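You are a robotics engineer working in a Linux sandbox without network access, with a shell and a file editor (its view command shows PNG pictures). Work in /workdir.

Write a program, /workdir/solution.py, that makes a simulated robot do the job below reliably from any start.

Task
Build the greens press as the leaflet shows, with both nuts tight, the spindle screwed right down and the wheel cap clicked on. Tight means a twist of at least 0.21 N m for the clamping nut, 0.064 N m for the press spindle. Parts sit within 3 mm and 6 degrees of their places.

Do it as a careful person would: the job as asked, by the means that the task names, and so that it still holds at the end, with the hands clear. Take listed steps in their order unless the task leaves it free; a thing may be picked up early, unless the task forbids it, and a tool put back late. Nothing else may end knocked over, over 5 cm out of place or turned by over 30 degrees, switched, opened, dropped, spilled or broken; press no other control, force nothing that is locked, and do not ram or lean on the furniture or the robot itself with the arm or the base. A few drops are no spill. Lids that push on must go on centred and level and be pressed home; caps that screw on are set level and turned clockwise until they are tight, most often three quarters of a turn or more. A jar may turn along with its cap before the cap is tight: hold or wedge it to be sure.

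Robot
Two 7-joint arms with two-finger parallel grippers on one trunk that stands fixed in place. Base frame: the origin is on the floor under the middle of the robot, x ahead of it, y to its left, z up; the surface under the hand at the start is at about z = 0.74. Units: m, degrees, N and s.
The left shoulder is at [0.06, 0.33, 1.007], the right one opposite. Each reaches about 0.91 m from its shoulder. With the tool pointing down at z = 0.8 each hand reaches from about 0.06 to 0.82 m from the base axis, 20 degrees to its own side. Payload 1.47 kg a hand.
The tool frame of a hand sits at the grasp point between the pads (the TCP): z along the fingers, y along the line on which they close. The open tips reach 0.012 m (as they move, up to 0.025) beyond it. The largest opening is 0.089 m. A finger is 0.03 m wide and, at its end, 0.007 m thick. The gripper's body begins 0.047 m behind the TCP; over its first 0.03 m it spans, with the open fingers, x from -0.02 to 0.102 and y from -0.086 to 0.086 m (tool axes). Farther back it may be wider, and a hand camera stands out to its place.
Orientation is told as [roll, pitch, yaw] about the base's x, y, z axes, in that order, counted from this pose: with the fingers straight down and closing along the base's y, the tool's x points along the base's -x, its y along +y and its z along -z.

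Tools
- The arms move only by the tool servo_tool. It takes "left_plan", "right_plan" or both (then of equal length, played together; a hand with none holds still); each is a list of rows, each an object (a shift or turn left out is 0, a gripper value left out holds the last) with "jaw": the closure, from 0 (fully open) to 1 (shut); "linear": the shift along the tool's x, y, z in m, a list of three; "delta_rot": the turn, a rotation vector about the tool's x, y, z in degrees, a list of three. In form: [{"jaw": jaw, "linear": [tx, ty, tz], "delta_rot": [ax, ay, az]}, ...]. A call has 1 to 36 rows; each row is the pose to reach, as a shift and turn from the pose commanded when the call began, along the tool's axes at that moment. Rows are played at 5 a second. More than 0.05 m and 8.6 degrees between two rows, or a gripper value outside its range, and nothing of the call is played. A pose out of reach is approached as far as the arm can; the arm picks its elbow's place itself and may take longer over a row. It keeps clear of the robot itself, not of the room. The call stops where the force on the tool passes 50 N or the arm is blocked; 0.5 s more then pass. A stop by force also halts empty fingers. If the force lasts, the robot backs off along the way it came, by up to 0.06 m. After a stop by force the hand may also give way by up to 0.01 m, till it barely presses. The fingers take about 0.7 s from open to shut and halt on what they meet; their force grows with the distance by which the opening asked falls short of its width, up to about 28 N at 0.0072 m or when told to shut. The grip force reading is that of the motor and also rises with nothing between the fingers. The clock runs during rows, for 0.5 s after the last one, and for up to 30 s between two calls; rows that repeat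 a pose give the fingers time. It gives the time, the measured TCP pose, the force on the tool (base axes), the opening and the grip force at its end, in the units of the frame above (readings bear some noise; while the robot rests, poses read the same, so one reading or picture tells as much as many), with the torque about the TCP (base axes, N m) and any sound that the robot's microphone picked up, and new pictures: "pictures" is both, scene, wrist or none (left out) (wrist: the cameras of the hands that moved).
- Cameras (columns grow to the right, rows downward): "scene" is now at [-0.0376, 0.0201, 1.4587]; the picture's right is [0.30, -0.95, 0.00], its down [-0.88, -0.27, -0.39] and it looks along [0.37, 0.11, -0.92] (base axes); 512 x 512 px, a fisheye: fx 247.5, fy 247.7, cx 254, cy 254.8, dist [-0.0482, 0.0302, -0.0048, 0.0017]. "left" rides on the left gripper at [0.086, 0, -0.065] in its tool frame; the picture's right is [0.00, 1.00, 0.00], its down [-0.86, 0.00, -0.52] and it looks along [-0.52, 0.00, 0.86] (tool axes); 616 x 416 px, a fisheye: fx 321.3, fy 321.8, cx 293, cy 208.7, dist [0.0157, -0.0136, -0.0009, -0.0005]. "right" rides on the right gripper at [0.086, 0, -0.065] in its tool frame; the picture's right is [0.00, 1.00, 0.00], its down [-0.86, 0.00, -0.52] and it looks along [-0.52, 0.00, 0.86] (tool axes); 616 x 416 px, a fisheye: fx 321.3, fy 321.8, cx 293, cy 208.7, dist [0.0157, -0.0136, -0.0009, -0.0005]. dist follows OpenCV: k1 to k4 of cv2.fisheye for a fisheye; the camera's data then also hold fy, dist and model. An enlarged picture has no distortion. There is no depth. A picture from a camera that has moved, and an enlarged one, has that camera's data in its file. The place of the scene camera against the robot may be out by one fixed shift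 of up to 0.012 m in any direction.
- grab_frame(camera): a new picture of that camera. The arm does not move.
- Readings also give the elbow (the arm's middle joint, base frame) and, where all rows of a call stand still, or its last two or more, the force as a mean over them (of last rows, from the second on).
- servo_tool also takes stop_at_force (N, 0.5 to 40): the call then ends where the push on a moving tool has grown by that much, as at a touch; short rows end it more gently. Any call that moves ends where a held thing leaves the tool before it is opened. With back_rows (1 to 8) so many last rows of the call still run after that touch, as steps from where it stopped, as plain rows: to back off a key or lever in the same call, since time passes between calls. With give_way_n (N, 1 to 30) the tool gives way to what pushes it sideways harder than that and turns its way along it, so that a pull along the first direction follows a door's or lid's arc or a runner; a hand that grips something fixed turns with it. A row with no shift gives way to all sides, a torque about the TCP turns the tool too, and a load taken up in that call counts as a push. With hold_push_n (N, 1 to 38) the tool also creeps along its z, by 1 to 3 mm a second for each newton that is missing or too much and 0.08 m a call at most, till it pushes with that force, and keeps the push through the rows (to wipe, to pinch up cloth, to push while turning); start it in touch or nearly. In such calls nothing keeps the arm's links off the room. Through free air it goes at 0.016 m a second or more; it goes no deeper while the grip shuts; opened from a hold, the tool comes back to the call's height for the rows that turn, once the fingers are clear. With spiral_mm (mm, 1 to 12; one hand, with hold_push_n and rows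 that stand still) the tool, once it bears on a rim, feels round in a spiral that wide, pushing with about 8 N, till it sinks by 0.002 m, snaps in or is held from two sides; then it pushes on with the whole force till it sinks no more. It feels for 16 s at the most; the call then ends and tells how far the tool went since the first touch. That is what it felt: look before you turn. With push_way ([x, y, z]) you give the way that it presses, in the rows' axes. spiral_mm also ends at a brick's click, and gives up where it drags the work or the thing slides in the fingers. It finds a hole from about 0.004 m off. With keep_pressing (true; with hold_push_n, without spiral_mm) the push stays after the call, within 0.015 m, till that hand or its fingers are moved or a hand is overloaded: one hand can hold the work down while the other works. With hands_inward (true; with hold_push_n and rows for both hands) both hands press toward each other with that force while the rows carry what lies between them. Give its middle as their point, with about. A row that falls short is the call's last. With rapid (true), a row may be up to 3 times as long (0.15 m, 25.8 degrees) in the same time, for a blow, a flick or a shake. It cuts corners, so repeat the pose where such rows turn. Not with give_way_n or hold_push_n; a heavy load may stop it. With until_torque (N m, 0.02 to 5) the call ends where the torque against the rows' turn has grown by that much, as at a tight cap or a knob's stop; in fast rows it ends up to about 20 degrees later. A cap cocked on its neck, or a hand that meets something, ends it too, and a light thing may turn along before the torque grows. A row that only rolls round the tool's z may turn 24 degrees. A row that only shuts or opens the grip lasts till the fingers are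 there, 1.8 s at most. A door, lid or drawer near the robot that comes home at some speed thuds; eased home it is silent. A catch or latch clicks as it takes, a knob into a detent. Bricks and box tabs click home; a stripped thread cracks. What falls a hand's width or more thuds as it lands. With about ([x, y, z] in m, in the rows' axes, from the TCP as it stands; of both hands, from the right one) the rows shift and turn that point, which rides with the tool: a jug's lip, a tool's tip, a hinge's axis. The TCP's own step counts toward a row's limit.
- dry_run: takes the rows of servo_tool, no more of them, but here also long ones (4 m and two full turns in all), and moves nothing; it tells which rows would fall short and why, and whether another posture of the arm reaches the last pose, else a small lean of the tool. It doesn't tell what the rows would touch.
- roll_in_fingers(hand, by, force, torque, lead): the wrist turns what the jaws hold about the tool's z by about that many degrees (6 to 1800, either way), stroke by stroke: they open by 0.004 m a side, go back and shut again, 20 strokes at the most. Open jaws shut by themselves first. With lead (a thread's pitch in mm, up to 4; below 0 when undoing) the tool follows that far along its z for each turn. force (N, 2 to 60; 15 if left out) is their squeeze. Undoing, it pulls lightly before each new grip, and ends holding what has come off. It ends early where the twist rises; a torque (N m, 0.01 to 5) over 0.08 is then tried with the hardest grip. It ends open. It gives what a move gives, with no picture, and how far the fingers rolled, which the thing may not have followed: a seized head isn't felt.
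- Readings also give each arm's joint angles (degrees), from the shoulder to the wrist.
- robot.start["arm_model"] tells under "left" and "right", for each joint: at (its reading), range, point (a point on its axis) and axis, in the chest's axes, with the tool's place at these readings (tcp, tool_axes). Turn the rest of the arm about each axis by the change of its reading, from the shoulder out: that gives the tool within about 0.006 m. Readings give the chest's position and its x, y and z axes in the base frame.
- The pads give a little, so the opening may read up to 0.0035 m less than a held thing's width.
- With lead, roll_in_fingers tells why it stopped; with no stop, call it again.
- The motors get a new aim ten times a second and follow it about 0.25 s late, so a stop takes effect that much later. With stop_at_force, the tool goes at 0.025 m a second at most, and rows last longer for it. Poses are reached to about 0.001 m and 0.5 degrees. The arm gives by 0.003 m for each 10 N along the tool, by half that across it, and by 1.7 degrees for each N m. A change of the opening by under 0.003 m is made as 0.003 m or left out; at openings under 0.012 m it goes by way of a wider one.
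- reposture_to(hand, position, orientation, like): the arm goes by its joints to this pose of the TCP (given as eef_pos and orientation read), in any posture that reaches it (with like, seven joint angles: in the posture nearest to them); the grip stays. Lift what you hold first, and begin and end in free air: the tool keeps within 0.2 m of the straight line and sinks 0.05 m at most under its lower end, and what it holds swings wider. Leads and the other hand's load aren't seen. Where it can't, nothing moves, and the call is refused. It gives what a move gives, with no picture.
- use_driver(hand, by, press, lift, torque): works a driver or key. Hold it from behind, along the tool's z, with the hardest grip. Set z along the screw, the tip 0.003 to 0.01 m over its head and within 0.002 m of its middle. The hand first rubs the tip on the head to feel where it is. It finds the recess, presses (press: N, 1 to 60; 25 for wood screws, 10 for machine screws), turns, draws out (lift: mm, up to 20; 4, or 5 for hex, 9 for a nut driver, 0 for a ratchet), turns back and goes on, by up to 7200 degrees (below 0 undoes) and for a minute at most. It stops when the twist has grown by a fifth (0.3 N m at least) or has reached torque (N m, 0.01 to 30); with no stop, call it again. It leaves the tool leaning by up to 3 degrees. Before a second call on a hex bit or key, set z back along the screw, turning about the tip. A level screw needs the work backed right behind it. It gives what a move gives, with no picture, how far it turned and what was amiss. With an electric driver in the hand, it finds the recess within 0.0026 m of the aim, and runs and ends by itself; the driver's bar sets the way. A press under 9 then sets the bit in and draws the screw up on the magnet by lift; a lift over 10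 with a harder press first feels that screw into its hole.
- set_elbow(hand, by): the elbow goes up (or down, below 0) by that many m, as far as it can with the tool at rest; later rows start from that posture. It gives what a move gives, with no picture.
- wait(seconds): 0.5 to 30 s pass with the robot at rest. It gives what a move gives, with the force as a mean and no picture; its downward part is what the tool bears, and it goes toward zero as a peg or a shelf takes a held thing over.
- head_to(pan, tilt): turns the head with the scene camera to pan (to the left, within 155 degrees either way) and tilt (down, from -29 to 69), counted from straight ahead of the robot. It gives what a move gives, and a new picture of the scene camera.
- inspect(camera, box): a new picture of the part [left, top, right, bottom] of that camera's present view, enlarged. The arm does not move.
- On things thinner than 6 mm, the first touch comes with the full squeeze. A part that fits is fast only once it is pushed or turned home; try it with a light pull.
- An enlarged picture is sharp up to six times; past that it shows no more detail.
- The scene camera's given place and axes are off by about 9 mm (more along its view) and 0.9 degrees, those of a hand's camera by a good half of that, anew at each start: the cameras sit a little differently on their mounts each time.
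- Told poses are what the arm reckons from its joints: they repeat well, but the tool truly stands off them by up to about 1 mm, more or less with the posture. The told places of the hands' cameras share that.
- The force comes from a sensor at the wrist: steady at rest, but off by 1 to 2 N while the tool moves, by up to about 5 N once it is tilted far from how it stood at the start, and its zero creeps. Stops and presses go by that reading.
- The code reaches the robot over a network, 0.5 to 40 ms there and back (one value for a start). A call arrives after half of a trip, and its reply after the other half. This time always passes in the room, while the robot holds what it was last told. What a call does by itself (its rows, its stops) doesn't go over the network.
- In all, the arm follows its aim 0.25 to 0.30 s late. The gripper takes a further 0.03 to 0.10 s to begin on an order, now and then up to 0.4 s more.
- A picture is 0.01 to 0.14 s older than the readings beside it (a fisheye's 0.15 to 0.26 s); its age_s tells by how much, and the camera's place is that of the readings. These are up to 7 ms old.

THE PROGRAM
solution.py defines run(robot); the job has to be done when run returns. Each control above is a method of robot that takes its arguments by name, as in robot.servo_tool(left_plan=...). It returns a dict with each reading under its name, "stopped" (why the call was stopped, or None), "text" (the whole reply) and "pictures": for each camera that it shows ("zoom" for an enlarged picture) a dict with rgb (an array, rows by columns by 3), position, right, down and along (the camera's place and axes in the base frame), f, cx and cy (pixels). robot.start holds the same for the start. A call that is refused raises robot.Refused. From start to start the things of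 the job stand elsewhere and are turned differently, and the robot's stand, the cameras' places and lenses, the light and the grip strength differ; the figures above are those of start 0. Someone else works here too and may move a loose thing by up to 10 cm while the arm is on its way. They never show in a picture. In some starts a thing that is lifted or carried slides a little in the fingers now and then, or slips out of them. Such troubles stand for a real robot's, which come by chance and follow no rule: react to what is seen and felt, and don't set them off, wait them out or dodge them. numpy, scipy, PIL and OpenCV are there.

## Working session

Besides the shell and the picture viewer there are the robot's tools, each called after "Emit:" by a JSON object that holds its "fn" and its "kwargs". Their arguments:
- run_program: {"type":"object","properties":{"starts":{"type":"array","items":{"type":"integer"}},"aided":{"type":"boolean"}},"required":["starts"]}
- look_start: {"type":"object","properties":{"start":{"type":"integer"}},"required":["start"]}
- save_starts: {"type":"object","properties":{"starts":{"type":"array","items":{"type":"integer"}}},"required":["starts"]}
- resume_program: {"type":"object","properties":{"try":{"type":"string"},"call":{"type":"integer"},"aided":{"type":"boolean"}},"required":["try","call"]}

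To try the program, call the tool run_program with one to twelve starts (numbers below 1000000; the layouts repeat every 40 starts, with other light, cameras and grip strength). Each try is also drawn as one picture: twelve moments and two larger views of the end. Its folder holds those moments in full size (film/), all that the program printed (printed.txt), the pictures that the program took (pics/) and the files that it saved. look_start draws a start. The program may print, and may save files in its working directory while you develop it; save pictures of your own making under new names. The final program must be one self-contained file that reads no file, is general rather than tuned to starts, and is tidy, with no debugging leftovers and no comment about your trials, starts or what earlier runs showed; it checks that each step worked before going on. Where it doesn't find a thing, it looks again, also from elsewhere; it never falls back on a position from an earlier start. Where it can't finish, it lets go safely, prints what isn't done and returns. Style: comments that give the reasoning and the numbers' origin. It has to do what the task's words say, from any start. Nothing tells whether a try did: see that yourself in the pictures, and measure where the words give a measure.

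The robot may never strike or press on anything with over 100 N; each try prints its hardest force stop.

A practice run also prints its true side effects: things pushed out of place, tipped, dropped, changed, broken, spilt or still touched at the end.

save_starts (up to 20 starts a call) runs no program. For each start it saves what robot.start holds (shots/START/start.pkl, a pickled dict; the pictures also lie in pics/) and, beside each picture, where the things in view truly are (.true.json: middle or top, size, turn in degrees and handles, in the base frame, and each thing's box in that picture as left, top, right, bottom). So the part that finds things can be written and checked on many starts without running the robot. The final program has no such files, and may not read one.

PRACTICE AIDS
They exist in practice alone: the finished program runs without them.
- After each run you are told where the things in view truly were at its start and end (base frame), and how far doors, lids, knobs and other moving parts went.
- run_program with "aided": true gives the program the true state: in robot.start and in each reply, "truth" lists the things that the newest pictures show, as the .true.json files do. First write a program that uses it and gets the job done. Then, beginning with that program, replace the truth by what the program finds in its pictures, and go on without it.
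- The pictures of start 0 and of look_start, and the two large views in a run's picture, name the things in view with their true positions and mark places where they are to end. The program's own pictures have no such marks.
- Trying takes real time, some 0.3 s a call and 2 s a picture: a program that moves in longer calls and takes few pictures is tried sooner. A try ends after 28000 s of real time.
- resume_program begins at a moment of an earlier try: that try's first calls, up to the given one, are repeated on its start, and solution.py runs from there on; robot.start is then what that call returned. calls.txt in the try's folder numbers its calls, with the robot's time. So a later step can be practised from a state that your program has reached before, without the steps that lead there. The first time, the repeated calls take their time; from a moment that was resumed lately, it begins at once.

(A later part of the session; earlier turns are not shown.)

```bash
cd /workdir; cat src/p5_arm.py; cat src/p4_find.py
```

```text
# --------------------------------------------------------------------------
# The arms
# --------------------------------------------------------------------------

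OPEN = 0.089            # the largest opening
FLIP = turn("X", 180)   # from upright axes to those of a tool that points down
UPPER_ARM, FOREARM, FLANGE = 0.298, 0.351, 0.247      # from the arm model; the last is behind the TCP
REACH = 0.92            # from a shoulder to the fingertips
SHORTEST, LONGEST = 0.26, 0.642     # shoulder to wrist: folded and stretched, with a reserve
MOST_ROLL = 110         # of the forearm; beyond that the wrist would rather bend backward, and wind up
MARGIN = 0.02           # kept from everything on the way; the arm cuts corners by half of that
CRUISE = TABLE + 0.16   # an empty hand goes above any loose part, in case one has been moved


class Trouble(Exception):
    """A step went wrong; it may be tried again."""


class Hindrance(Trouble):
    """The hand didn't get where it was sent; something may have been moved into its way."""


def hand_pose(position, camera_way, tilt=0.0, roll=0.0):
    """A tool pose, told by the bearing from the fingers to the hand camera.

    A positive tilt swings the fingers toward that bearing, which lifts the camera."""
    return shift(*position) @ turn("ZYX", camera_way, -tilt, roll) @ FLIP


class Arm:
    def __init__(self, robot, side):
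        self.robot, self.side = robot, side
        self.sign = 1 if side == "left" else -1
        self.shoulder = np.array([0.06, 0.33 * self.sign, 1.007])
        self.heard = []                         # the sounds that came with its moves
        self.read(robot.start)
        self.lens = View(robot.start["pictures"][side])
        self.mount = inverse(self.pose) @ self.lens.told
        self.fix = np.eye(4)                    # from the told camera pose to the true one
        self.table_hue = None                   # as this camera sees it
        self.misses = []                        # the poses in which something went wrong
        self.load, self.grip = None, None       # the thing held, and its pose in the tool's frame
        self.found = None                       # how it lay before, on the origin
        self.held_width = 0.0                   # the opening when it was gripped
        self.grip_support = 0.0                 # how well a picture then matched that pose

    def read(self, reply):
        """Take in the readings of a reply. Returns why the arm stopped early, if it did."""
        roll, pitch, yaw = reply[self.side + "_orientation"]
        self.pose = (shift(*reply[self.side + "_eef_pos"]) @ turn("ZYX", yaw, pitch, roll)
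                     @ turn("Y", 180))
        self.width = reply[self.side + "_width"]
        self.force = np.array(reply[self.side + "_contact_force"])
        self.joints = np.array(reply[self.side + "_joint angles"])
        self.reply = reply
        self.heard += [line for line in reply["text"].splitlines() if line.startswith("heard")]
        return reply["stopped"]

    # ---- reach

    def wrist(self, pose):
        """The wrist's centre: 76 mm inward of the flange (from the arm model)."""
        along = pose[:3, 2]
        flange = pose[:3, 3] - FLANGE * along
        inward = -heading(self.outward(flange))
        inward -= along * np.dot(inward, along)
        return flange + 0.076 * inward / (np.linalg.norm(inward) + 1e-9)

    def outward(self, point):
        return bearing(np.asarray(point) - self.shoulder)

    def stretch(self, pose):
        return float(np.linalg.norm(self.wrist(pose) - self.shoulder))

    def in_reach(self, pose):
        """The pose, with the fingers swung outward by a few degrees if the arm is too short otherwise."""
        axis = heading(self.outward(pose[:3, 3]) - 90)
        leaned = (frame(pose[:3, 3], (small(np.r_[0, 0, 0, axis * angle]) @ pose)[:3, :3])
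                  for angle in range(10))
        return next((pose for pose in leaned if self.stretch(pose) < LONGEST), pose)

    def wrist_joints(self, pose):
        """How far the forearm rolls, the wrist bends and the hand twists, with the elbow up."""
        span = self.wrist(pose) - self.shoulder
        stretch = np.linalg.norm(span)
        # The forearm's axis dips under the line from shoulder to wrist: by the law of cosines,
        # and by 0.22 rad more since the elbow is offset from that axis.
        cosine = (stretch ** 2 + FOREARM ** 2 - UPPER_ARM ** 2) / (2 * stretch * FOREARM)
        dip = 0.22 + np.arccos(min(1, cosine))
        forearm = turn("ZY", bearing(span), np.degrees(dip - np.arcsin(span[2] / stretch)))[:3, :3]
        ahead, aside, up = pose[:3, 2] @ forearm
        bend = np.degrees(np.arccos(ahead))
        if bend < 15:       # an almost straight wrist does without the roll, as the elbow gives way
            return 0, bend, abs(bearing(forearm[:, 2] @ pose[:3, :3]))
        return abs(bearing((-up, aside))), bend, abs(bearing(forearm[:, 0] @ pose[:3, :3]))

    def strain(self, pose):
        """How awkward a pose is, from about 0 (easy) to 3; infinite if it is out of reach."""
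        stretch = self.stretch(pose)
        # Close in, the wrist would meet the trunk; further across, the other shoulder.
        ahead, aside, _ = carry(pose, (0, 0, -FLANGE))
        if not SHORTEST < stretch < LONGEST or ahead < 0.15 + 0.3 * max(0, -aside * self.sign):
            return np.inf
        roll, bend, twist = self.wrist_joints(pose)
        if roll > MOST_ROLL or twist > 150:     # the joints end at 175 degrees, and the elbow may stand aside
            return np.inf
        return (twist / 150) ** 2 + max(0, stretch - 0.59) / 0.04 + max(0, 20 - bend) / 40

    def cost(self, pose):
        """The strain, plus a penalty for a hand that doesn't point down."""
        _, tilt, roll = np.abs(self.angles(pose))
        return np.inf if max(tilt, roll) > 75 else self.strain(pose) + tilt / 70 + roll / 30

    def failures(self, pose):
        """How often things went wrong within 15 mm and 30 degrees of this pose, at any height."""
        return sum(apart(pose, miss) < 15 * MM and np.abs(pose - miss)[:3, :3].max() < 0.5
                   for miss in self.misses)

    def failed(self, pose, what):
        """The trouble to raise; next time another way is preferred."""
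        self.misses.append(pose)
        return Hindrance(what)

    def bulk(self):
        """The hand as it is now, in the terms that `balls` takes."""
        return (self.width,) if self.load is None else (self.width, self.load.shape, self.grip)

    def balls(self, pose, opening, shape=None, grip=None):
        """Balls that fill the hand, the forearm and the load, in the base frame."""
        wrist = self.wrist(pose)
        parts = [carry_balls(pose, hand_balls(opening)),
                 [(*wrist + (self.shoulder - wrist) * share, 0.06) for share in (0, 0.15, 0.3, 0.45)]]
        if shape is not None:
            parts.append(np.c_[carry(pose @ grip, shape.body), np.zeros(len(shape.body))])
        return np.vstack(parts)

    # ---- paths

    def angles(self, pose):
        """Camera bearing, tilt and roll. The last joint is at mid range with the
        camera pointing outward, so the bearing is counted from there."""
        axes, middle = pose @ FLIP, self.outward(pose[:3, 3])
        tilt, roll = np.degrees([np.arcsin(np.clip(axes[2, 0], -1, 1)), np.arctan2(axes[2, 1], axes[2, 2])])
        return np.array([middle + wrap(bearing(axes[:3, 0]) - middle), tilt, roll])

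    def line(self, start, end, step=0.03):
        """Rows from one pose to another; a row may be 50 mm and 8.6 degrees long."""
        a, b = self.angles(start), self.angles(end)
        count = int(max(1, np.ceil(np.linalg.norm(end[:3, 3] - start[:3, 3]) / step),
                        np.ceil(np.abs(b - a).sum() / 7)))
        return [hand_pose(start[:3, 3] + (end[:3, 3] - start[:3, 3]) * i / count,
                          *(a + (b - a) * i / count)) for i in range(1, count + 1)]

    def raised(self, pose, things, margin, *hand):
        """The pose lifted until the hand (opening, load, grip) is clear of everything."""
        balls, lift = self.balls(pose, *hand), 0.0
        while (gap := clearance(balls + (0, 0, lift, 0), things)) < margin:
            lift += max(margin - gap, 4 * MM)
        return shift(z=lift) @ pose

    def route(self, goal, things, *hand):
        """Rows that lead to the goal over whatever is in the way, or None.

        Far out the arm can neither rise nor turn much, so it may draw in first. And a tilted
        hand may have to point down while it turns, or the forearm would roll over."""
        def drawn_in(pose, limit, most):
            excess = np.linalg.norm((pose[:3, 3] - self.shoulder)[:2]) - limit
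            way, *slopes = self.angles(pose)
            return hand_pose(pose[:3, 3] - max(0, excess) * heading(self.outward(pose[:3, 3])),
                             way, *np.clip(slopes, -most, most))

        for limit, most in product((1.0, 0.66, 0.58, 0.5, 0.42), (90, 10)):
            stops = [self.pose, drawn_in(self.pose, limit, most), drawn_in(goal, limit, most), goal]
            path = [self.pose] + [pose for a, b in zip(stops, stops[1:]) if not np.allclose(a, b)
                                 for pose in self.line(a, b)]
            gone = np.r_[0, np.cumsum([apart(a, b) for a, b in zip(path, path[1:])])]
            left, first, last = gone[-1] - gone, self.pose[2, 3], goal[2, 3]
            if len(hand) > 1:       # a load goes low, so that it comes to no harm if it falls
                level = np.max([first - gone, last - left, np.full(len(path), min(first, last))], axis=0)
            else:
                level = np.maximum(np.linspace(first, last, len(path)),
                                   np.minimum(np.minimum(first + gone, last + left), CRUISE))
            path = [shift(z=z - pose[2, 3]) @ pose for z, pose in zip(level, path)]
            lifts = np.array([self.raised(pose, things, MARGIN, *hand)[2, 3] for pose in path]) - level
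            # Be up one row before each obstacle, and don't dive between two of them.
            needs = maximum_filter1d(np.where(lifts > 0, level + lifts, 0), 3)
            level = np.maximum(level, np.minimum(np.maximum.accumulate(needs),
                                                 np.maximum.accumulate(needs[::-1])[::-1]))
            path = [self.in_reach(shift(z=z - pose[2, 3]) @ pose) for z, pose in zip(level, path)]
            path = [self.pose, *path, goal]
            rows = [pose for a, b in zip(path, path[1:]) if not np.allclose(a, b, atol=1e-5)
                    for pose in self.line(a, b, 0.04)]
            if all(self.stretch(pose) < LONGEST + 4 * MM
                   and (most < 90 or self.wrist_joints(pose)[0] < MOST_ROLL + 5) for pose in rows):
                return rows + [goal]
        return None

    # ---- moving

    def play(self, poses, opening=None, **options):
        """Run through these poses. Returns why the arm stopped early, if it did.

        Rows are counted from the measured pose, so that no error is carried along."""
        while poses:
            steps = []
            for pose in poses[:36]:     # a call takes 36 rows, and turns of under half a circle
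                steps.append(as_step(inverse(self.pose) @ pose))
                if np.linalg.norm(steps[-1][3:]) > 150:
                    break
            rows = [{"linear": s[:3].tolist(), "delta_rot": s[3:].tolist()} for s in steps]
            if opening is not None:
                rows[0]["jaw"] = float(np.clip(1 - opening / OPEN, 0, 1))
            if stopped := self.read(self.robot.servo_tool(**{self.side + "_plan": rows}, **options)):
                return stopped
            last, poses = poses[len(rows) - 1], poses[len(rows):]
            miss = np.abs(as_step(inverse(last) @ self.pose))
            if poses and (miss[:3].max() > 5 * MM or miss[3:].sum() > 1.5):
                return "the arm fell short"
        return None

    def move(self, target, step=0.03, **options):
        rows = self.line(self.pose, target, step)
        return self.play(rows + rows[-1:], **options)

    def set_jaws(self, opening):
        self.play([self.pose], opening)

    def push(self, force, **options):
        """Press straight down with this force."""
        return self.play([self.pose] * 5, hold_push_n=force, push_way=(-self.pose[2, :3]).tolist(), **options)

    def holds(self, pinch):
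        """Whether the opening fits this grip; the pads give by up to 3.5 mm."""
        return max(pinch.width - 4.5 * MM, 0.5 * MM) < self.width < pinch.width + pinch.play + 4 * MM

    def lost_load(self):
        return self.width < self.held_width - 3 * MM

    def travel(self, goal, things, opening=None):
        """Go to a pose in free air, over whatever stands between."""
        hand = (max(self.width, opening or 0), *self.bulk()[1:])
        rows = self.route(goal, [thing for thing in things if thing is not self.load], *hand)
        if rows is None:
            raise self.failed(goal, f"the {self.side} hand finds no way")
        stopped = self.play(rows, opening)
        if not stopped and np.linalg.norm(self.pose[:3, 3] - goal[:3, 3]) > 2 * MM:
            stopped = self.move(goal)
        if self.load is not None and self.lost_load():
            raise Trouble(f"the {self.load.shape.name} has slipped out")
        if stopped or np.linalg.norm(self.pose[:3, 3] - goal[:3, 3]) > 5 * MM:
            raise self.failed(goal, f"the {self.side} hand didn't arrive: {stopped}")
        # The elbow drifts sideways as the hand turns, and in the end a shoulder joint would run out.
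        if abs(self.joints[2]) > 40:
            self.read(self.robot.set_elbow(hand=self.side, by=0.2))

    def twisted(self):
        """Whether the shoulder has flipped over, which leaves its joints close to their ends."""
        return abs(self.joints[2]) > 80

    def untwist(self):
        """Go to the same pose with the elbow up and the shoulder's joints near their middles."""
        self.read(self.robot.reposture_to(
            hand=self.side, position=self.reply[self.side + "_eef_pos"],
            orientation=self.reply[self.side + "_orientation"], like=[0, 25, 0, 85, 0, 80, 0]))

    def unwind(self):
        """Roll the last joint to the middle of its range; a pure roll may take 24 degrees a row."""
        angle = self.joints[6] * self.sign
        count = int(abs(angle) / 20) + 1
        self.play([self.pose @ turn("Z", angle * (i + 1) / count) for i in range(count)])

    # ---- seeing

    def view(self, picture):
        return View(picture, self.fix, carry_balls(self.pose, hand_balls(self.width)))

    def settle(self):
        """A picture is a quarter of a second old, and then the arm was still up to 1 mm short."""
        self.read(self.robot.wait(seconds=0.5))

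    def picture(self):
        self.settle()
        return self.view(self.robot.grab_frame(camera=self.side)["pictures"][self.side])

    def close_up(self, points, margin):
        """A picture of these points and a margin round them, enlarged as far as they fit into it."""
        self.lens.pose = self.pose @ self.mount @ self.fix
        pixels = self.lens.pixels(points)
        size = np.array(self.lens.rgb.shape[1::-1])
        low, high = np.clip(pixels.min(0), 0, size), np.clip(pixels.max(0), 0, size)
        # A sixfold enlargement is the most that adds detail.
        half = max((high - low).max() / 2 + margin * self.lens.scale(points.mean(0)), size[0] / 12)
        if half > 0.45 * size[1]:
            return self.picture()
        middle = np.clip((low + high) / 2, half, size - half)
        box = [int(v) for v in np.r_[middle - half, middle + half]]
        self.settle()
        return self.view(self.robot.inspect(camera=self.side, box=box)["pictures"]["zoom"])


# --------------------------------------------------------------------------
# Finding things anywhere on the table: first by colour, then by their edges
# --------------------------------------------------------------------------

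class Survey:
    """Views of the table, laid over a grid of cells and layers above it.

    The colours of `screens` are not taken for those of the cells that they hide."""

    CELL, LAYER = 2.5 * MM, 8 * MM
    AREA = ((0.1, 1.05), (-0.55, 0.95))     # a little more than the hands reach, in x and y
    # Where a dropped part may lie: on the table, on a flat part, on the press plate, on a fitted beam.
    PERCHES = (0, 10 * MM, 36 * MM, 132 * MM, 160 * MM)

    def __init__(self, views, screens=()):
        self.views, self.colours = views, [view.colours(view.table_hue()) for view in views]
        self.layers, self.maps = {}, {}
        self.grid = np.stack(np.meshgrid(*[np.arange(*span, self.CELL) for span in self.AREA],
                                         indexing="ij"), axis=-1)
        solid = [self.room(screens, (number + 0.5) * self.LAYER) < 1.5 * MM
                 for number in range(33 if screens else 0)]     # up to the leaflet's top
        self.skylines = [self.skyline(view, solid) for view in views]
        # The table top is the convex hull of the larger patches of its colour.
        blue = sum(((seen & BITS["table"] > 0) - 0.5) * weight for seen, weight, _ in self.layer(0)) > 0
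        blue = cv2.morphologyEx(blue.astype(np.uint8), cv2.MORPH_OPEN, np.ones((9, 9)))
        self.table = np.zeros_like(blue)
        if blue.any():
            cv2.fillConvexPoly(self.table, cv2.convexHull(cv2.findNonZero(blue)), 1)
        # How far each cell is from the table's edge; negative outside.
        self.inland = self.CELL * (cv2.distanceTransform(self.table, cv2.DIST_L2, 3)
                                   - cv2.distanceTransform(1 - self.table, cv2.DIST_L2, 3))

    def skyline(self, view, solid):
        """For each pixel, the highest layer in which its ray goes through a solid cell."""
        eye, highest = view.pose[:3, 3], np.zeros(view.open.shape, np.uint8)
        ground = view.on_level(np.dstack(np.indices(highest.shape)[::-1]), TABLE)
        for number, cells in enumerate(solid):
            points = ground + (eye - ground) * (number + 0.5) * self.LAYER / (eye[2] - TABLE)
            places = ((points[..., 1::-1] - self.grid[0, 0, ::-1]) / self.CELL).astype(np.float32)
            highest[cv2.remap(cells.astype(np.uint8), places, None, cv2.INTER_NEAREST) > 0] = number
        return highest

    def layer(self, number):
        """For each view: the colours seen at a layer's cells, their weight, and if nothing is in front."""
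        if number not in self.layers:
            points = np.insert(self.grid, 2, TABLE + (number + 0.5) * self.LAYER, axis=2).astype(np.float32)
            self.layers[number] = []
            for view, colours, skyline in zip(self.views, self.colours, self.skylines):
                pixels, rays = view.pixels(points).astype(np.float32), view.pose[:3, 3] - points
                # Steep views count most, since little is hidden from them.
                steep = (rays[..., 2] / np.linalg.norm(rays, axis=2)) ** 6
                weight = (255 * steep * (steep > 0.02) * view.shows(pixels)).astype(np.uint8)
                seen, highest = (cv2.remap(image, pixels, None, cv2.INTER_NEAREST)
                                 for image in (colours, skyline))
                self.layers[number].append((seen, weight, highest <= number))
        return self.layers[number]

    def evidence(self, colour, number):
        """Three maps: that a cell is filled with this colour, that it is free, and that it is unlike it.

        One view that sees the table or a wooden holder through a cell proves it free.
        Beyond the table's edge the grey floor tells little either way."""
        if (colour, number) not in self.maps:
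            filled, total, free = np.zeros((3, *self.table.shape), np.float32)
            for seen, weight, clear in self.layer(number):
                own, ground = seen & BITS[colour] > 0, seen & (BITS["table"] | BITS["wood"]) > 0
                filled, total = filled + own * clear * weight, total + clear * weight
                free = np.maximum(free, (weight > 0) * ~own * np.float32(0.4 + 0.6 * ground))
            self.maps[colour, number] = (filled / (total + 0.3) * np.float32(0.7 + 0.3 * self.table),
                                         np.where(self.table, free, np.float32(0.8)), np.ceil(free))
        return self.maps[colour, number]

    def average(self, colour, kind, points):
        """The mean evidence at these points, with their origin put on each cell in turn."""
        return sum(np.roll(self.evidence(colour, int(max(0, z) / self.LAYER))[kind],
                           (-round(x / self.CELL), -round(y / self.CELL)), axis=(0, 1))
                   for x, y, z in points) / len(points)

    def room(self, things, height=2 * MM):
        """A map of how far each cell is from these things at a height above the table, up to 0.1 m."""
        room = np.full(self.grid.shape[:2], 0.1)
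        for thing in things:
            near = np.abs(self.grid - thing.middle()[:2]).max(axis=2) < thing.shape.radius + 0.1
            points = np.insert(self.grid[near], 2, TABLE + height, axis=1)
            room[near] = np.minimum(room[near], thing.distance(points))
        return room

    def matches(self, shape, rest, height, allowed, count, least):
        """The allowed places at this height where the shape's colour fills it and ends round it."""
        bulk = carry(rest, shape.body)
        # The border: points a little outside the shape, as seen from above.
        ways = np.random.default_rng(0).uniform(0, 360, len(bulk))
        border = bulk + (5 * MM + shape.radius / 8) * np.array([heading(way) for way in ways])
        plumb = border[:, None] * (1, 1, 0) + np.linspace((0, 0, MM), (0, 0, bulk[:, 2].max()), 30)
        gaps = shape.distance(carry(inverse(rest), plumb)).min(axis=1)
        border = border[gaps > 0.6 * gaps.max()][:32]

        yaws = shape.yaws(rest, 9 * MM)
        poses = [standing(0, 0, height, yaw) for yaw in yaws]
        # Squaring the border's share tells a whole thing from the rim of a larger one.
        scores = np.array([self.average(shape.colour, 0, carry(pose, bulk[:32])) * allowed
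                           * self.average(shape.colour, 2 if height else 1, carry(pose, border)) ** 2
                           for pose in poses])
        size = np.linalg.norm(bulk[:, :2], axis=1).max()
        for _ in range(count):
            k, i, j = np.unravel_index(scores.argmax(), scores.shape)
            if scores[k, i, j] < least:
                break
            yield scores[k, i, j], Thing(shape, shift(*self.grid[i, j], TABLE) @ poses[k] @ rest)
            near = np.linalg.norm(self.grid - self.grid[i, j], axis=2) < max(0.02, size / 2)
            # A long thing may lie the other way round, so that stays open.
            alike = (np.abs(wrap(yaws - yaws[k])) < 95) | (abs(rest[2, 2]) > 0.99)
            scores[alike[:, None, None] & near] = 0

    def within(self, points, distance):
        """A map of the cells this close to any of these points."""
        return np.any([np.linalg.norm(self.grid - point[:2], axis=2) < distance for point in points], axis=0)

    def detect(self, shape, known, area, strayed=False, hints=()):
        """Likely things of this shape in an area, besides the known ones, as (score, thing); best first.

        A part that has strayed may lie any way up, and on top of others. `hints` are poses to try."""
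        self.maps = {key: maps for key, maps in self.maps.items() if key[0] == shape.colour}    # saves memory
        # Parts may overhang the table. Only the wooden block shares its place with another thing.
        area, solid = area & (self.inland > -4 * MM), [other for other in known if other.shape is not BLOCK]
        leads = [(0.9, Thing(shape, pose)) for pose in hints]
        if shape is SPINDLE:
            leads += [(0.9, Thing(shape, other.pose)) for other in known if other.shape is BLOCK]
        # The floor, the wall and the stand are grey and white, which makes for many false leads.
        many = 14 if shape.radius < 0.02 else 5
        # The leaflet's drawings look like parts, and nothing stays on its slope.
        area &= self.room([other for other in known if other.shape is LEAFLET]) > 0.012
        for height in self.PERCHES if strayed else (0,):
            allowed = area & (self.room(solid, height + (5 if strayed else 2) * MM) > 0)
            if height:
                allowed &= self.room(known, height - 7 * MM) < 0
            count, least = many if height < 0.02 else 3, 0.1 if strayed else 0.2
            for rest in (*shape.rests, *shape.falls * strayed) if allowed.any() else ():
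                leads += self.matches(shape, rest, height, allowed, count, least)
        for view in self.views:
            view.hidden_by = known
        results = []
        for colour, thing in leads:
            body = thing.points()
            views = sorted(self.views, key=lambda view: view.scale(thing.middle())
                           * view.sees(body[:30]).mean())[-2:]
            span = 6 * MM + max(shape.radius, shape.height * np.sin(np.radians(lean(thing.pose)))) / 8
            thing.pose, support = fit(
                views, shape, search(views, shape, thing.pose, span, thing.likely_turns(8)),
                [0.005, 0.005, 0.004 * strayed, 3 * strayed, 3 * strayed, 4], span / 3)
            # What is mostly hidden may match by chance, with the colour of what hides it.
            screens = [other for other in known
                       if other.shape is LEAFLET or (strayed and other.shape.colour == shape.colour)]
            hidden = np.any([other.hides(body, views[-1].pose[:3, 3]) for other in screens], axis=0).mean()
            results.append((colour * support * (1 - hidden), thing))
        found, taken = [], list(known)
        for score, thing in sorted(results, key=lambda result: -result[0]):
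            if not any(thing.overlaps(other, 0.35 if strayed else 0.1) for other in taken):
                found.append((score, thing))
                taken.append(thing)
        return found
```

```bash
cd /workdir; cat src/p3_vision.py
```

```text
# --------------------------------------------------------------------------
# Pictures, and fitting shapes to the edges in them
# --------------------------------------------------------------------------

# Bounds on (warmth, greenness, lightness): log ratios of the colour channels, counted from
# those of the blue table, which takes out the camera's colour cast and exposure.
COLOURS = {"table": ((-0.2, -0.07, -9), (0.13, 0.07, 9)),
           "white": ((0.22, -0.08, -0.15), (0.55, 0.08, 9)),
           "black": ((0.13, -0.08, -9), (0.55, 0.08, -0.3)),
           "metal": ((0.13, -0.08, -9), (0.55, 0.08, 9)),
           "green": ((-0.2, 0.12, -9), (0.4, 9, 9)),
           "red": ((0.55, -9, -9), (9, -0.17, 9)),
           "brass": ((0.5, 0.07, -9), (9, 9, 9)),
           "wood": ((0.58, -0.1, -9), (1.25, 0.1, 9))}
BITS = {name: np.uint8(1 << number) for number, name in enumerate(COLOURS)}


class View:
    """A picture with its camera. `hand` holds the balls of the hand that is in it."""

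    def __init__(self, picture, fix=np.eye(4), hand=()):
        axes = np.array([picture["right"], picture["down"], picture["along"]], float).T
        self.told = frame(picture["position"], Rotation.from_matrix(axes).as_matrix())
        self.focal = np.array([picture["f"], picture.get("fy", picture["f"])])
        self.centre = np.array([picture["cx"], picture["cy"]])
        self.fisheye = picture.get("dist")
        self.rgb = np.asarray(picture["rgb"])
        # On a log scale an edge between two dark faces counts like one between bright ones.
        self.tone = cv2.GaussianBlur(np.log(self.rgb.astype(np.float32) + 30), (0, 0), 0.8)
        self.hidden_by = []     # things that may stand in the way
        self.hand = hand
        self.correct(fix)

    def correct(self, fix):
        """Go from the camera's told pose to its true one, and blank out the fingers."""
        self.pose = self.told @ fix
        self.open = np.zeros(self.rgb.shape[:2], np.uint8)
        self.open[3:-3, 3:-3] = 1
        for *centre, radius in self.hand:
            local = carry(inverse(self.pose), centre)
            if local[2] > 0.5 * np.linalg.norm(local) > radius:
                ring = local + (radius + MM) * np.array([heading(a) for a in range(0, 360, 30)])
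                cv2.fillConvexPoly(self.open, self.lens(ring).astype(np.int32), 0)

    def hues(self):
        red, green, blue = cv2.split(np.log(cv2.GaussianBlur(self.rgb.astype(np.float32), (0, 0), 0.7) + 12))
        return np.dstack([red - blue, green - (red + blue) / 2, (red + green + blue) / 3])

    def table_hue(self):
        """In a wide view, the table is the bluest large thing in sight."""
        hues = self.hues()
        return np.median(hues[hues[..., 0] < np.percentile(hues[..., 0], 8) + 0.08], axis=0)

    def colours(self, table_hue):
        """A map of the picture with a bit set for each colour that a pixel may have."""
        hues = self.hues() - table_hue
        return sum(np.all((hues > low) & (hues < high), axis=2) * BITS[name]
                   for name, (low, high) in COLOURS.items())

    def bend(self, angle):
        return 1 + sum(k * angle ** (2 * i + 2) for i, k in enumerate(self.fisheye))

    def lens(self, local):
        """Pixels of points given in the camera's frame."""
        if self.fisheye is None:
            flat = local[..., :2] / np.maximum(local[..., 2:], 1e-6)
        else:
            off = np.linalg.norm(local[..., :2], axis=-1, keepdims=True) + 1e-12
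            angle = np.arctan2(off, local[..., 2:])
            flat = local[..., :2] / off * angle * self.bend(np.minimum(angle, 1.3))
        return flat * self.focal + self.centre

    def pixels(self, points):
        return self.lens(carry(inverse(self.pose), points))

    def on_level(self, pixels, z):
        """Where the rays through these pixels meet the height z."""
        flat = (np.asarray(pixels, float) - self.centre) / self.focal
        ahead = np.ones(flat.shape[:-1] + (1,))
        if self.fisheye is not None:
            angle = bent = np.linalg.norm(flat, axis=-1, keepdims=True) + 1e-12
            for _ in range(6):
                angle = bent / self.bend(angle)
            flat, ahead = flat / bent * np.sin(angle), np.cos(angle)
        rays = np.concatenate([flat, ahead], axis=-1) @ self.pose[:3, :3].T
        return self.pose[:3, 3] + rays * (z - self.pose[2, 3]) / np.minimum(rays[..., 2:], -1e-3)

    def shows(self, pixels):
        """Whether these pixels lie in the picture and clear of the fingers."""
        if not pixels.size:
            return np.zeros(pixels.shape[:-1], bool)
        grid = pixels.reshape(len(pixels), -1, 2).astype(np.float32)
        return cv2.remap(self.open, grid, None, cv2.INTER_NEAREST).reshape(pixels.shape[:-1]) > 0

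    def sees(self, points):
        """Whether these points are in the picture, with no other thing in front of them."""
        seen = self.shows(self.pixels(points))
        for other in self.hidden_by:
            seen[seen] = ~other.hides(points[seen], self.pose[:3, 3])
        return seen

    def scale(self, point):
        """Pixels per metre at this point."""
        return self.focal[0] / np.linalg.norm(point - self.pose[:3, 3])

    def edges(self, shape, pose):
        """The edge points of a shape (in its frame) that this picture should show."""
        spacing = np.clip(shape.radius / 18, 0.8 * MM, 4 * MM)
        points, ways = shape.edges(carry(inverse(pose), self.pose[:3, 3]), spacing)
        keep = self.sees(carry(pose, points))
        return points[keep], ways[keep]

    def outline(self, local_pose, points, ways):
        """Pixels and unit normals of edge points, for a pose in the camera's frame."""
        pixels = self.lens(carry(local_pose, points))
        along = self.lens(carry(local_pose, points + ways * 0.1 * MM)) - pixels
        along /= np.linalg.norm(along, axis=1, keepdims=True) + 1e-12
        return pixels, along[:, ::-1] * (1, -1)

    def nearest_edges(self, pixels, normals, reach):
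        """Offset (px) along each normal to the likeliest edge, and how clear that edge is."""
        offsets = np.arange(-int(reach) - 3, int(reach) + 4)
        profile = 0
        for aside in (-1.5, 0, 1.5):        # three lines side by side average the grain away
            start = pixels + aside * normals[:, ::-1] * (1, -1)
            grid = (start[:, None] + offsets[:, None] * normals[:, None]).astype(np.float32)
            profile = profile + cv2.remap(self.tone, grid, None, cv2.INTER_LINEAR,
                                          borderMode=cv2.BORDER_REPLICATE) / 3
        slope = np.linalg.norm(profile[:, 2:] - profile[:, :-2], axis=2) / 2
        before, here, after = slope[:, :-2], slope[:, 1:-1], slope[:, 2:]
        peak = (here >= before) & (here > after) & (here > 0.012)
        where = offsets[2:-2] + 0.5 * (after - before) / np.maximum(2 * here - before - after, 1e-6)
        clear = peak * here ** 2 / (here ** 2 + 0.035 ** 2)
        best = np.argmax(clear * np.exp(-2 * (where * peak / reach) ** 2), axis=1)
        rows = np.arange(len(pixels))
        return (where * peak)[rows, best], clear[rows, best]

    def edge_field(self, blur):
        """Edge direction at each pixel as a doubled angle, weighted by clearness and spread."""
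        gx = cv2.Sobel(self.tone, -1, 1, 0, scale=1 / 8)
        gy = cv2.Sobel(self.tone, -1, 0, 1, scale=1 / 8)
        xx, yy, xy = (gx * gx).sum(2), (gy * gy).sum(2), (gx * gy).sum(2)
        field = np.dstack([xx - yy, 2 * xy]) / (xx + yy + 0.05 ** 2)[..., None]
        return cv2.GaussianBlur(field, (0, 0), blur)


def search(views, shape, guess, span, yaws=(0,), colours=None):
    """The best pose on a grid of level shifts (up to `span`) and turns about the vertical.

    `colours` are maps of where the views show the shape's colour. They keep a
    wide search from taking shadows and highlights for the outline."""
    step = max(span / 10, 0.5 * MM)
    line = np.arange(-span, span + step / 2, step)
    shifts = np.stack(np.meshgrid(line, line, [0.0]), axis=-1).reshape(-1, 3)
    middle = Thing(shape, guess).middle()
    poses = [shift(*middle) @ turn("Z", yaw) @ shift(*-middle) @ guess for yaw in yaws]
    scores = np.zeros((len(poses), len(shifts))) - 1e-3 * np.linalg.norm(shifts, axis=1)
    for number, view in enumerate(views):
        field = view.edge_field(max(1.0, 0.7 * step * view.scale(guess[:3, 3])))
        for score, pose in zip(scores, poses):
            if colours:
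                grid = view.pixels(carry(pose, shape.body[:40]) + shifts[:, None]).astype(np.float32)
                score += 0.3 * cv2.remap(colours[number], grid, None, cv2.INTER_NEAREST).mean(1)
            points, ways = view.edges(shape, pose)
            if len(points) >= 10:
                _, normals = view.outline(inverse(view.pose) @ pose, points, ways)
                doubled = np.c_[normals[:, 0] ** 2 - normals[:, 1] ** 2, 2 * normals.prod(axis=1)]
                grid = view.pixels(carry(pose, points) + shifts[:, None]).astype(np.float32)
                score += (cv2.remap(field, grid, None, cv2.INTER_LINEAR) * doubled).sum(2).mean(1)
    best_pose, best_shift = np.unravel_index(scores.argmax(), scores.shape)
    return shift(*shifts[best_shift]) @ poses[best_pose]


def adjust(sightings, sigma, reach):
    """Robust least squares on the distances between model edges and picture edges.

    A sighting is (view, shape, place); place(x) gives the shape's pose in that
    camera's frame for the unknowns x, which are expected within `sigma` of 0.
    Edges are first sought within `reach` (m), then ever closer.
    Returns x and the share of the model's edges that the pictures confirm."""
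    sigma = np.asarray(sigma, float)
    free, x = np.flatnonzero(sigma), np.zeros(len(sigma))
    support = 0.0
    for stage in np.geomspace(reach, 0.4 * MM, 4):
        samples = [view.edges(shape, view.pose @ place(x)) for view, shape, place in sightings]
        for _ in range(3):
            rows, misses, hits = [np.diag(1 / sigma[free])], [-x[free] / sigma[free]], []
            for (view, _, place), (points, ways) in zip(sightings, samples):
                if len(points) < 10:
                    continue
                pose = place(x)
                scale = view.focal[0] / np.linalg.norm(carry(pose, points.mean(0)))
                window = max(2.0, stage * scale)
                pixels, normals = view.outline(pose, points, ways)
                offset, clear = view.nearest_edges(pixels, normals, window)
                hits.append((clear > 0.2) & (np.abs(offset) < max(1.2, 0.35 * MM * scale)))
                # Errors along an edge go together: a picture counts as 16 points, each good
                # to a third of the window.
                weight = (np.sqrt(clear * 16 / len(points)) * 3 / window) / (1 + (2 * offset / window) ** 2)
                slopes = []
                for i in free:
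                    step = np.eye(len(x))[i] * sigma[i] * 1e-3
                    moved = view.lens(carry(place(x + step), points)) - pixels
                    slopes.append((moved * normals).sum(1) / step[i])
                rows.append(np.array(slopes).T * weight[:, None])
                misses.append(offset * weight)
            x[free] += np.linalg.lstsq(np.vstack(rows), np.concatenate(misses), rcond=None)[0]
            support = float(np.concatenate(hits).mean()) if hits else 0.0
    return x, support


def fit(views, shape, guess, sigma, reach=2 * MM, pivot=None):
    """Refine a pose. `sigma` tells how far it may shift along and turn about the axes of `pivot`."""
    if pivot is None:
        pivot = frame(carry(guess, (0, 0, shape.height / 2)))

    def moved(x):
        return pivot @ small(x) @ inverse(pivot) @ guess

    x, support = adjust([(v, shape, lambda x, v=v: inverse(v.pose) @ moved(x)) for v in views],
                        sigma, reach)
    return moved(x), support


def identify(views, shape, foot, table_hue, others):
    """How a part has landed near this point: its pose, and the support for it (0 if it isn't there)."""
    colours = [np.sign(view.colours(table_hue) & BITS[shape.colour]) for view in views]

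    def resting(axes, point):
        pose = frame(axes=axes[:3, :3])
        return shift(*point - Thing(shape, pose).foot()) @ pose

    def judge(pose, support):
        """A pose that accounts for more edges wins: a part may show all that another way up would."""
        part, edges, own = Thing(shape, pose), 0, [np.zeros(1)]
        for view, colour in zip(views, colours):
            edges += len(view.edges(shape, pose)[0])
            column, row = view.pixels(part.points()[view.sees(part.points())]).astype(int).T
            own.append(colour[row, column])
        own = np.concatenate(own)
        # A few edges that peep out from behind another thing would match almost anywhere.
        in_sight = len(own) / len(shape.body) / len(views)
        possible = own.mean() > 0.4 and in_sight > 0.4 and part.has_room(others)
        # What seems to float is wrong, unless it lies on a thing that hasn't been found.
        support -= 0.2 * (part.sunk(others, (0, 0, -5)) == 0)
        return edges * (support - 0.3) * own.mean() * (1 if possible else 0.3), support * possible, pose

    def refined(guess, reach):
        return judge(*fit(views, shape, guess, [0.004, 0.004, 0.006, 6, 6, 5], reach))

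    def attempt(guess, span, yaws):
        return refined(search(views, shape, guess, span, yaws, colours), span / 5)

    def best(results, count):
        return sorted(results, key=lambda result: -result[0])[:count]

    # First as if it lay level, there or on a flat part; then leaning every way.
    results = best([attempt(resting(rest, foot + (0, 0, lift)), 0.03, shape.yaws(rest, 5 * MM))
                    for rest in (*shape.rests, *shape.falls) for lift in (0, 11 * MM)], 2)
    if results[0][1] < 0.8:
        tilts = (5, 10, 22) if shape.radius > 0.06 else (10, 22)
        results += [attempt(resting(small(np.r_[0, 0, 0, heading(way) * tilt]) @ pose,
                                    np.r_[Thing(shape, pose).middle()[:2], foot[2]]), 0.015, (-4, 0, 4))
                    for *_, pose in results for tilt in tilts for way in range(0, 360, 60)]
    if best(results, 1)[0][1] < 0.8 and shape.radius < 0.03:
        # A small part may stand at any angle against another.
        floors = [foot, np.r_[foot[:2], TABLE]] if 4 * MM < foot[2] - TABLE < 0.03 else [foot]
        results += [attempt(resting(turn("Y", tilt), floor), 0.02, range(0, 360, 20))
                    for tilt in range(18, 170, 16) for floor in floors]
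    if shape.rescues and not shape.reversible:
        # Which end is which, and how it is turned about its own axis, shows in only a few of its edges.
        pose, centre = best(results, 1)[0][2], shift(z=shape.body[:, 2].mean())
        results += [refined(pose @ centre @ turn("XZ", flip, spin) @ inverse(centre), 3 * MM)
                    for flip in (0, 180) for spin in range(0, max(1, shape.period), 15)]
    _, support, pose = best(results, 1)[0]
    if shape.reversible and lean(pose) > 100:
        pose = pose @ shape.flip
    # What lies nearly in one of its resting poses, or nearly on the table, does so exactly.
    for rest in (*shape.rests, *shape.falls):
        if abs(lean(pose) - lean(rest)) < 2.5:
            middle, up = Thing(shape, pose).middle(), pose[:3, 2]
            righting = small(np.r_[0, 0, 0, heading(bearing(up) + 90) * (lean(rest) - lean(pose))])
            pose = shift(*middle) @ righting @ shift(*-middle) @ pose
            break
    height = Thing(shape, pose).foot()[2] - TABLE
    return shift(z=-height) @ pose if height < 2.5 * MM else pose, support


def edge_turn(views, shape, pose):
    """By how much the straight, level edges of a square thing are turned against this pose.

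    On a small square the edges' directions tell that far better than their places do."""
    turns = []
    for view in views:
        points, ways = view.edges(shape, pose)
        points = carry(pose, points[np.abs(ways[:, :2]).max(axis=1) > 0.9999])
        pixels = view.pixels(points)
        field = view.edge_field(0.4 * MM * view.scale(points.mean(0)))
        across, up = cv2.remap(field, pixels[None].astype(np.float32), None, cv2.INTER_LINEAR)[0].T
        normal = np.arctan2(up, across) / 2
        along = view.on_level(pixels + np.c_[-np.sin(normal), np.cos(normal)], points[:, 2:]) - points
        turns += [wrap(bearing(way) - bearing(pose[:3, 0]), 90) for way in along[np.hypot(across, up) > 0.15]]
    return float(np.median([angle for angle in turns if abs(angle) < 15] or [0]))


def calibrate(views, thing, span):
    """The correction of a hand camera's pose, from views of one thing lying on the table.

    Seen from several sides, the thing seems to stand in several places; the
    correction is the one that makes them agree. It is sought within `span`.
    Also returns the thing's pose and whether the views bear the result out."""
    shape, seen, supports = thing.shape, [], []
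    for view in views:
        # Most of the error lies along the view, where it changes the apparent size.
        guesses = [search([view], shape, shift(z=dz) @ thing.pose, 2.5 * span, thing.likely_turns(3))
                   for dz in np.linspace(-span, span, 5)]
        pose, support = max((fit([view], shape, guess, [0.005] * 3 + [0.5, 0.5, 3]) for guess in guesses),
                            key=lambda result: result[1])
        seen.append(inverse(view.pose) @ pose)
        supports.append(support)

    # The camera's correction, about 5 mm and half a degree by the robot's description,
    # then the thing's shift and turn on the table.
    sigma = np.array([0.006, 0.006, 0.01, 0.5, 0.5, 0.5, 0.02, 0.02, 0, 0, 0, 3])

    def misses(x):      # in units of what one picture and the arm's own reckoning are good to
        return np.array([as_step(inverse(view.pose @ small(x[:6]) @ local) @ thing.pose @ small(x[6:]))
                         for view, local in zip(views, seen)]) / [0.0004, 0.0004, 0.0004, 1, 1, 0.2]

    x = sigma * least_squares(lambda u: np.r_[misses(u * sigma).ravel(), u], np.zeros(12), loss="soft_l1").x
    agreed = min(supports) > 0.6 and np.abs(misses(x)).max() < 5
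    return small(x[:6]), thing.pose @ small(x[6:]), agreed
```

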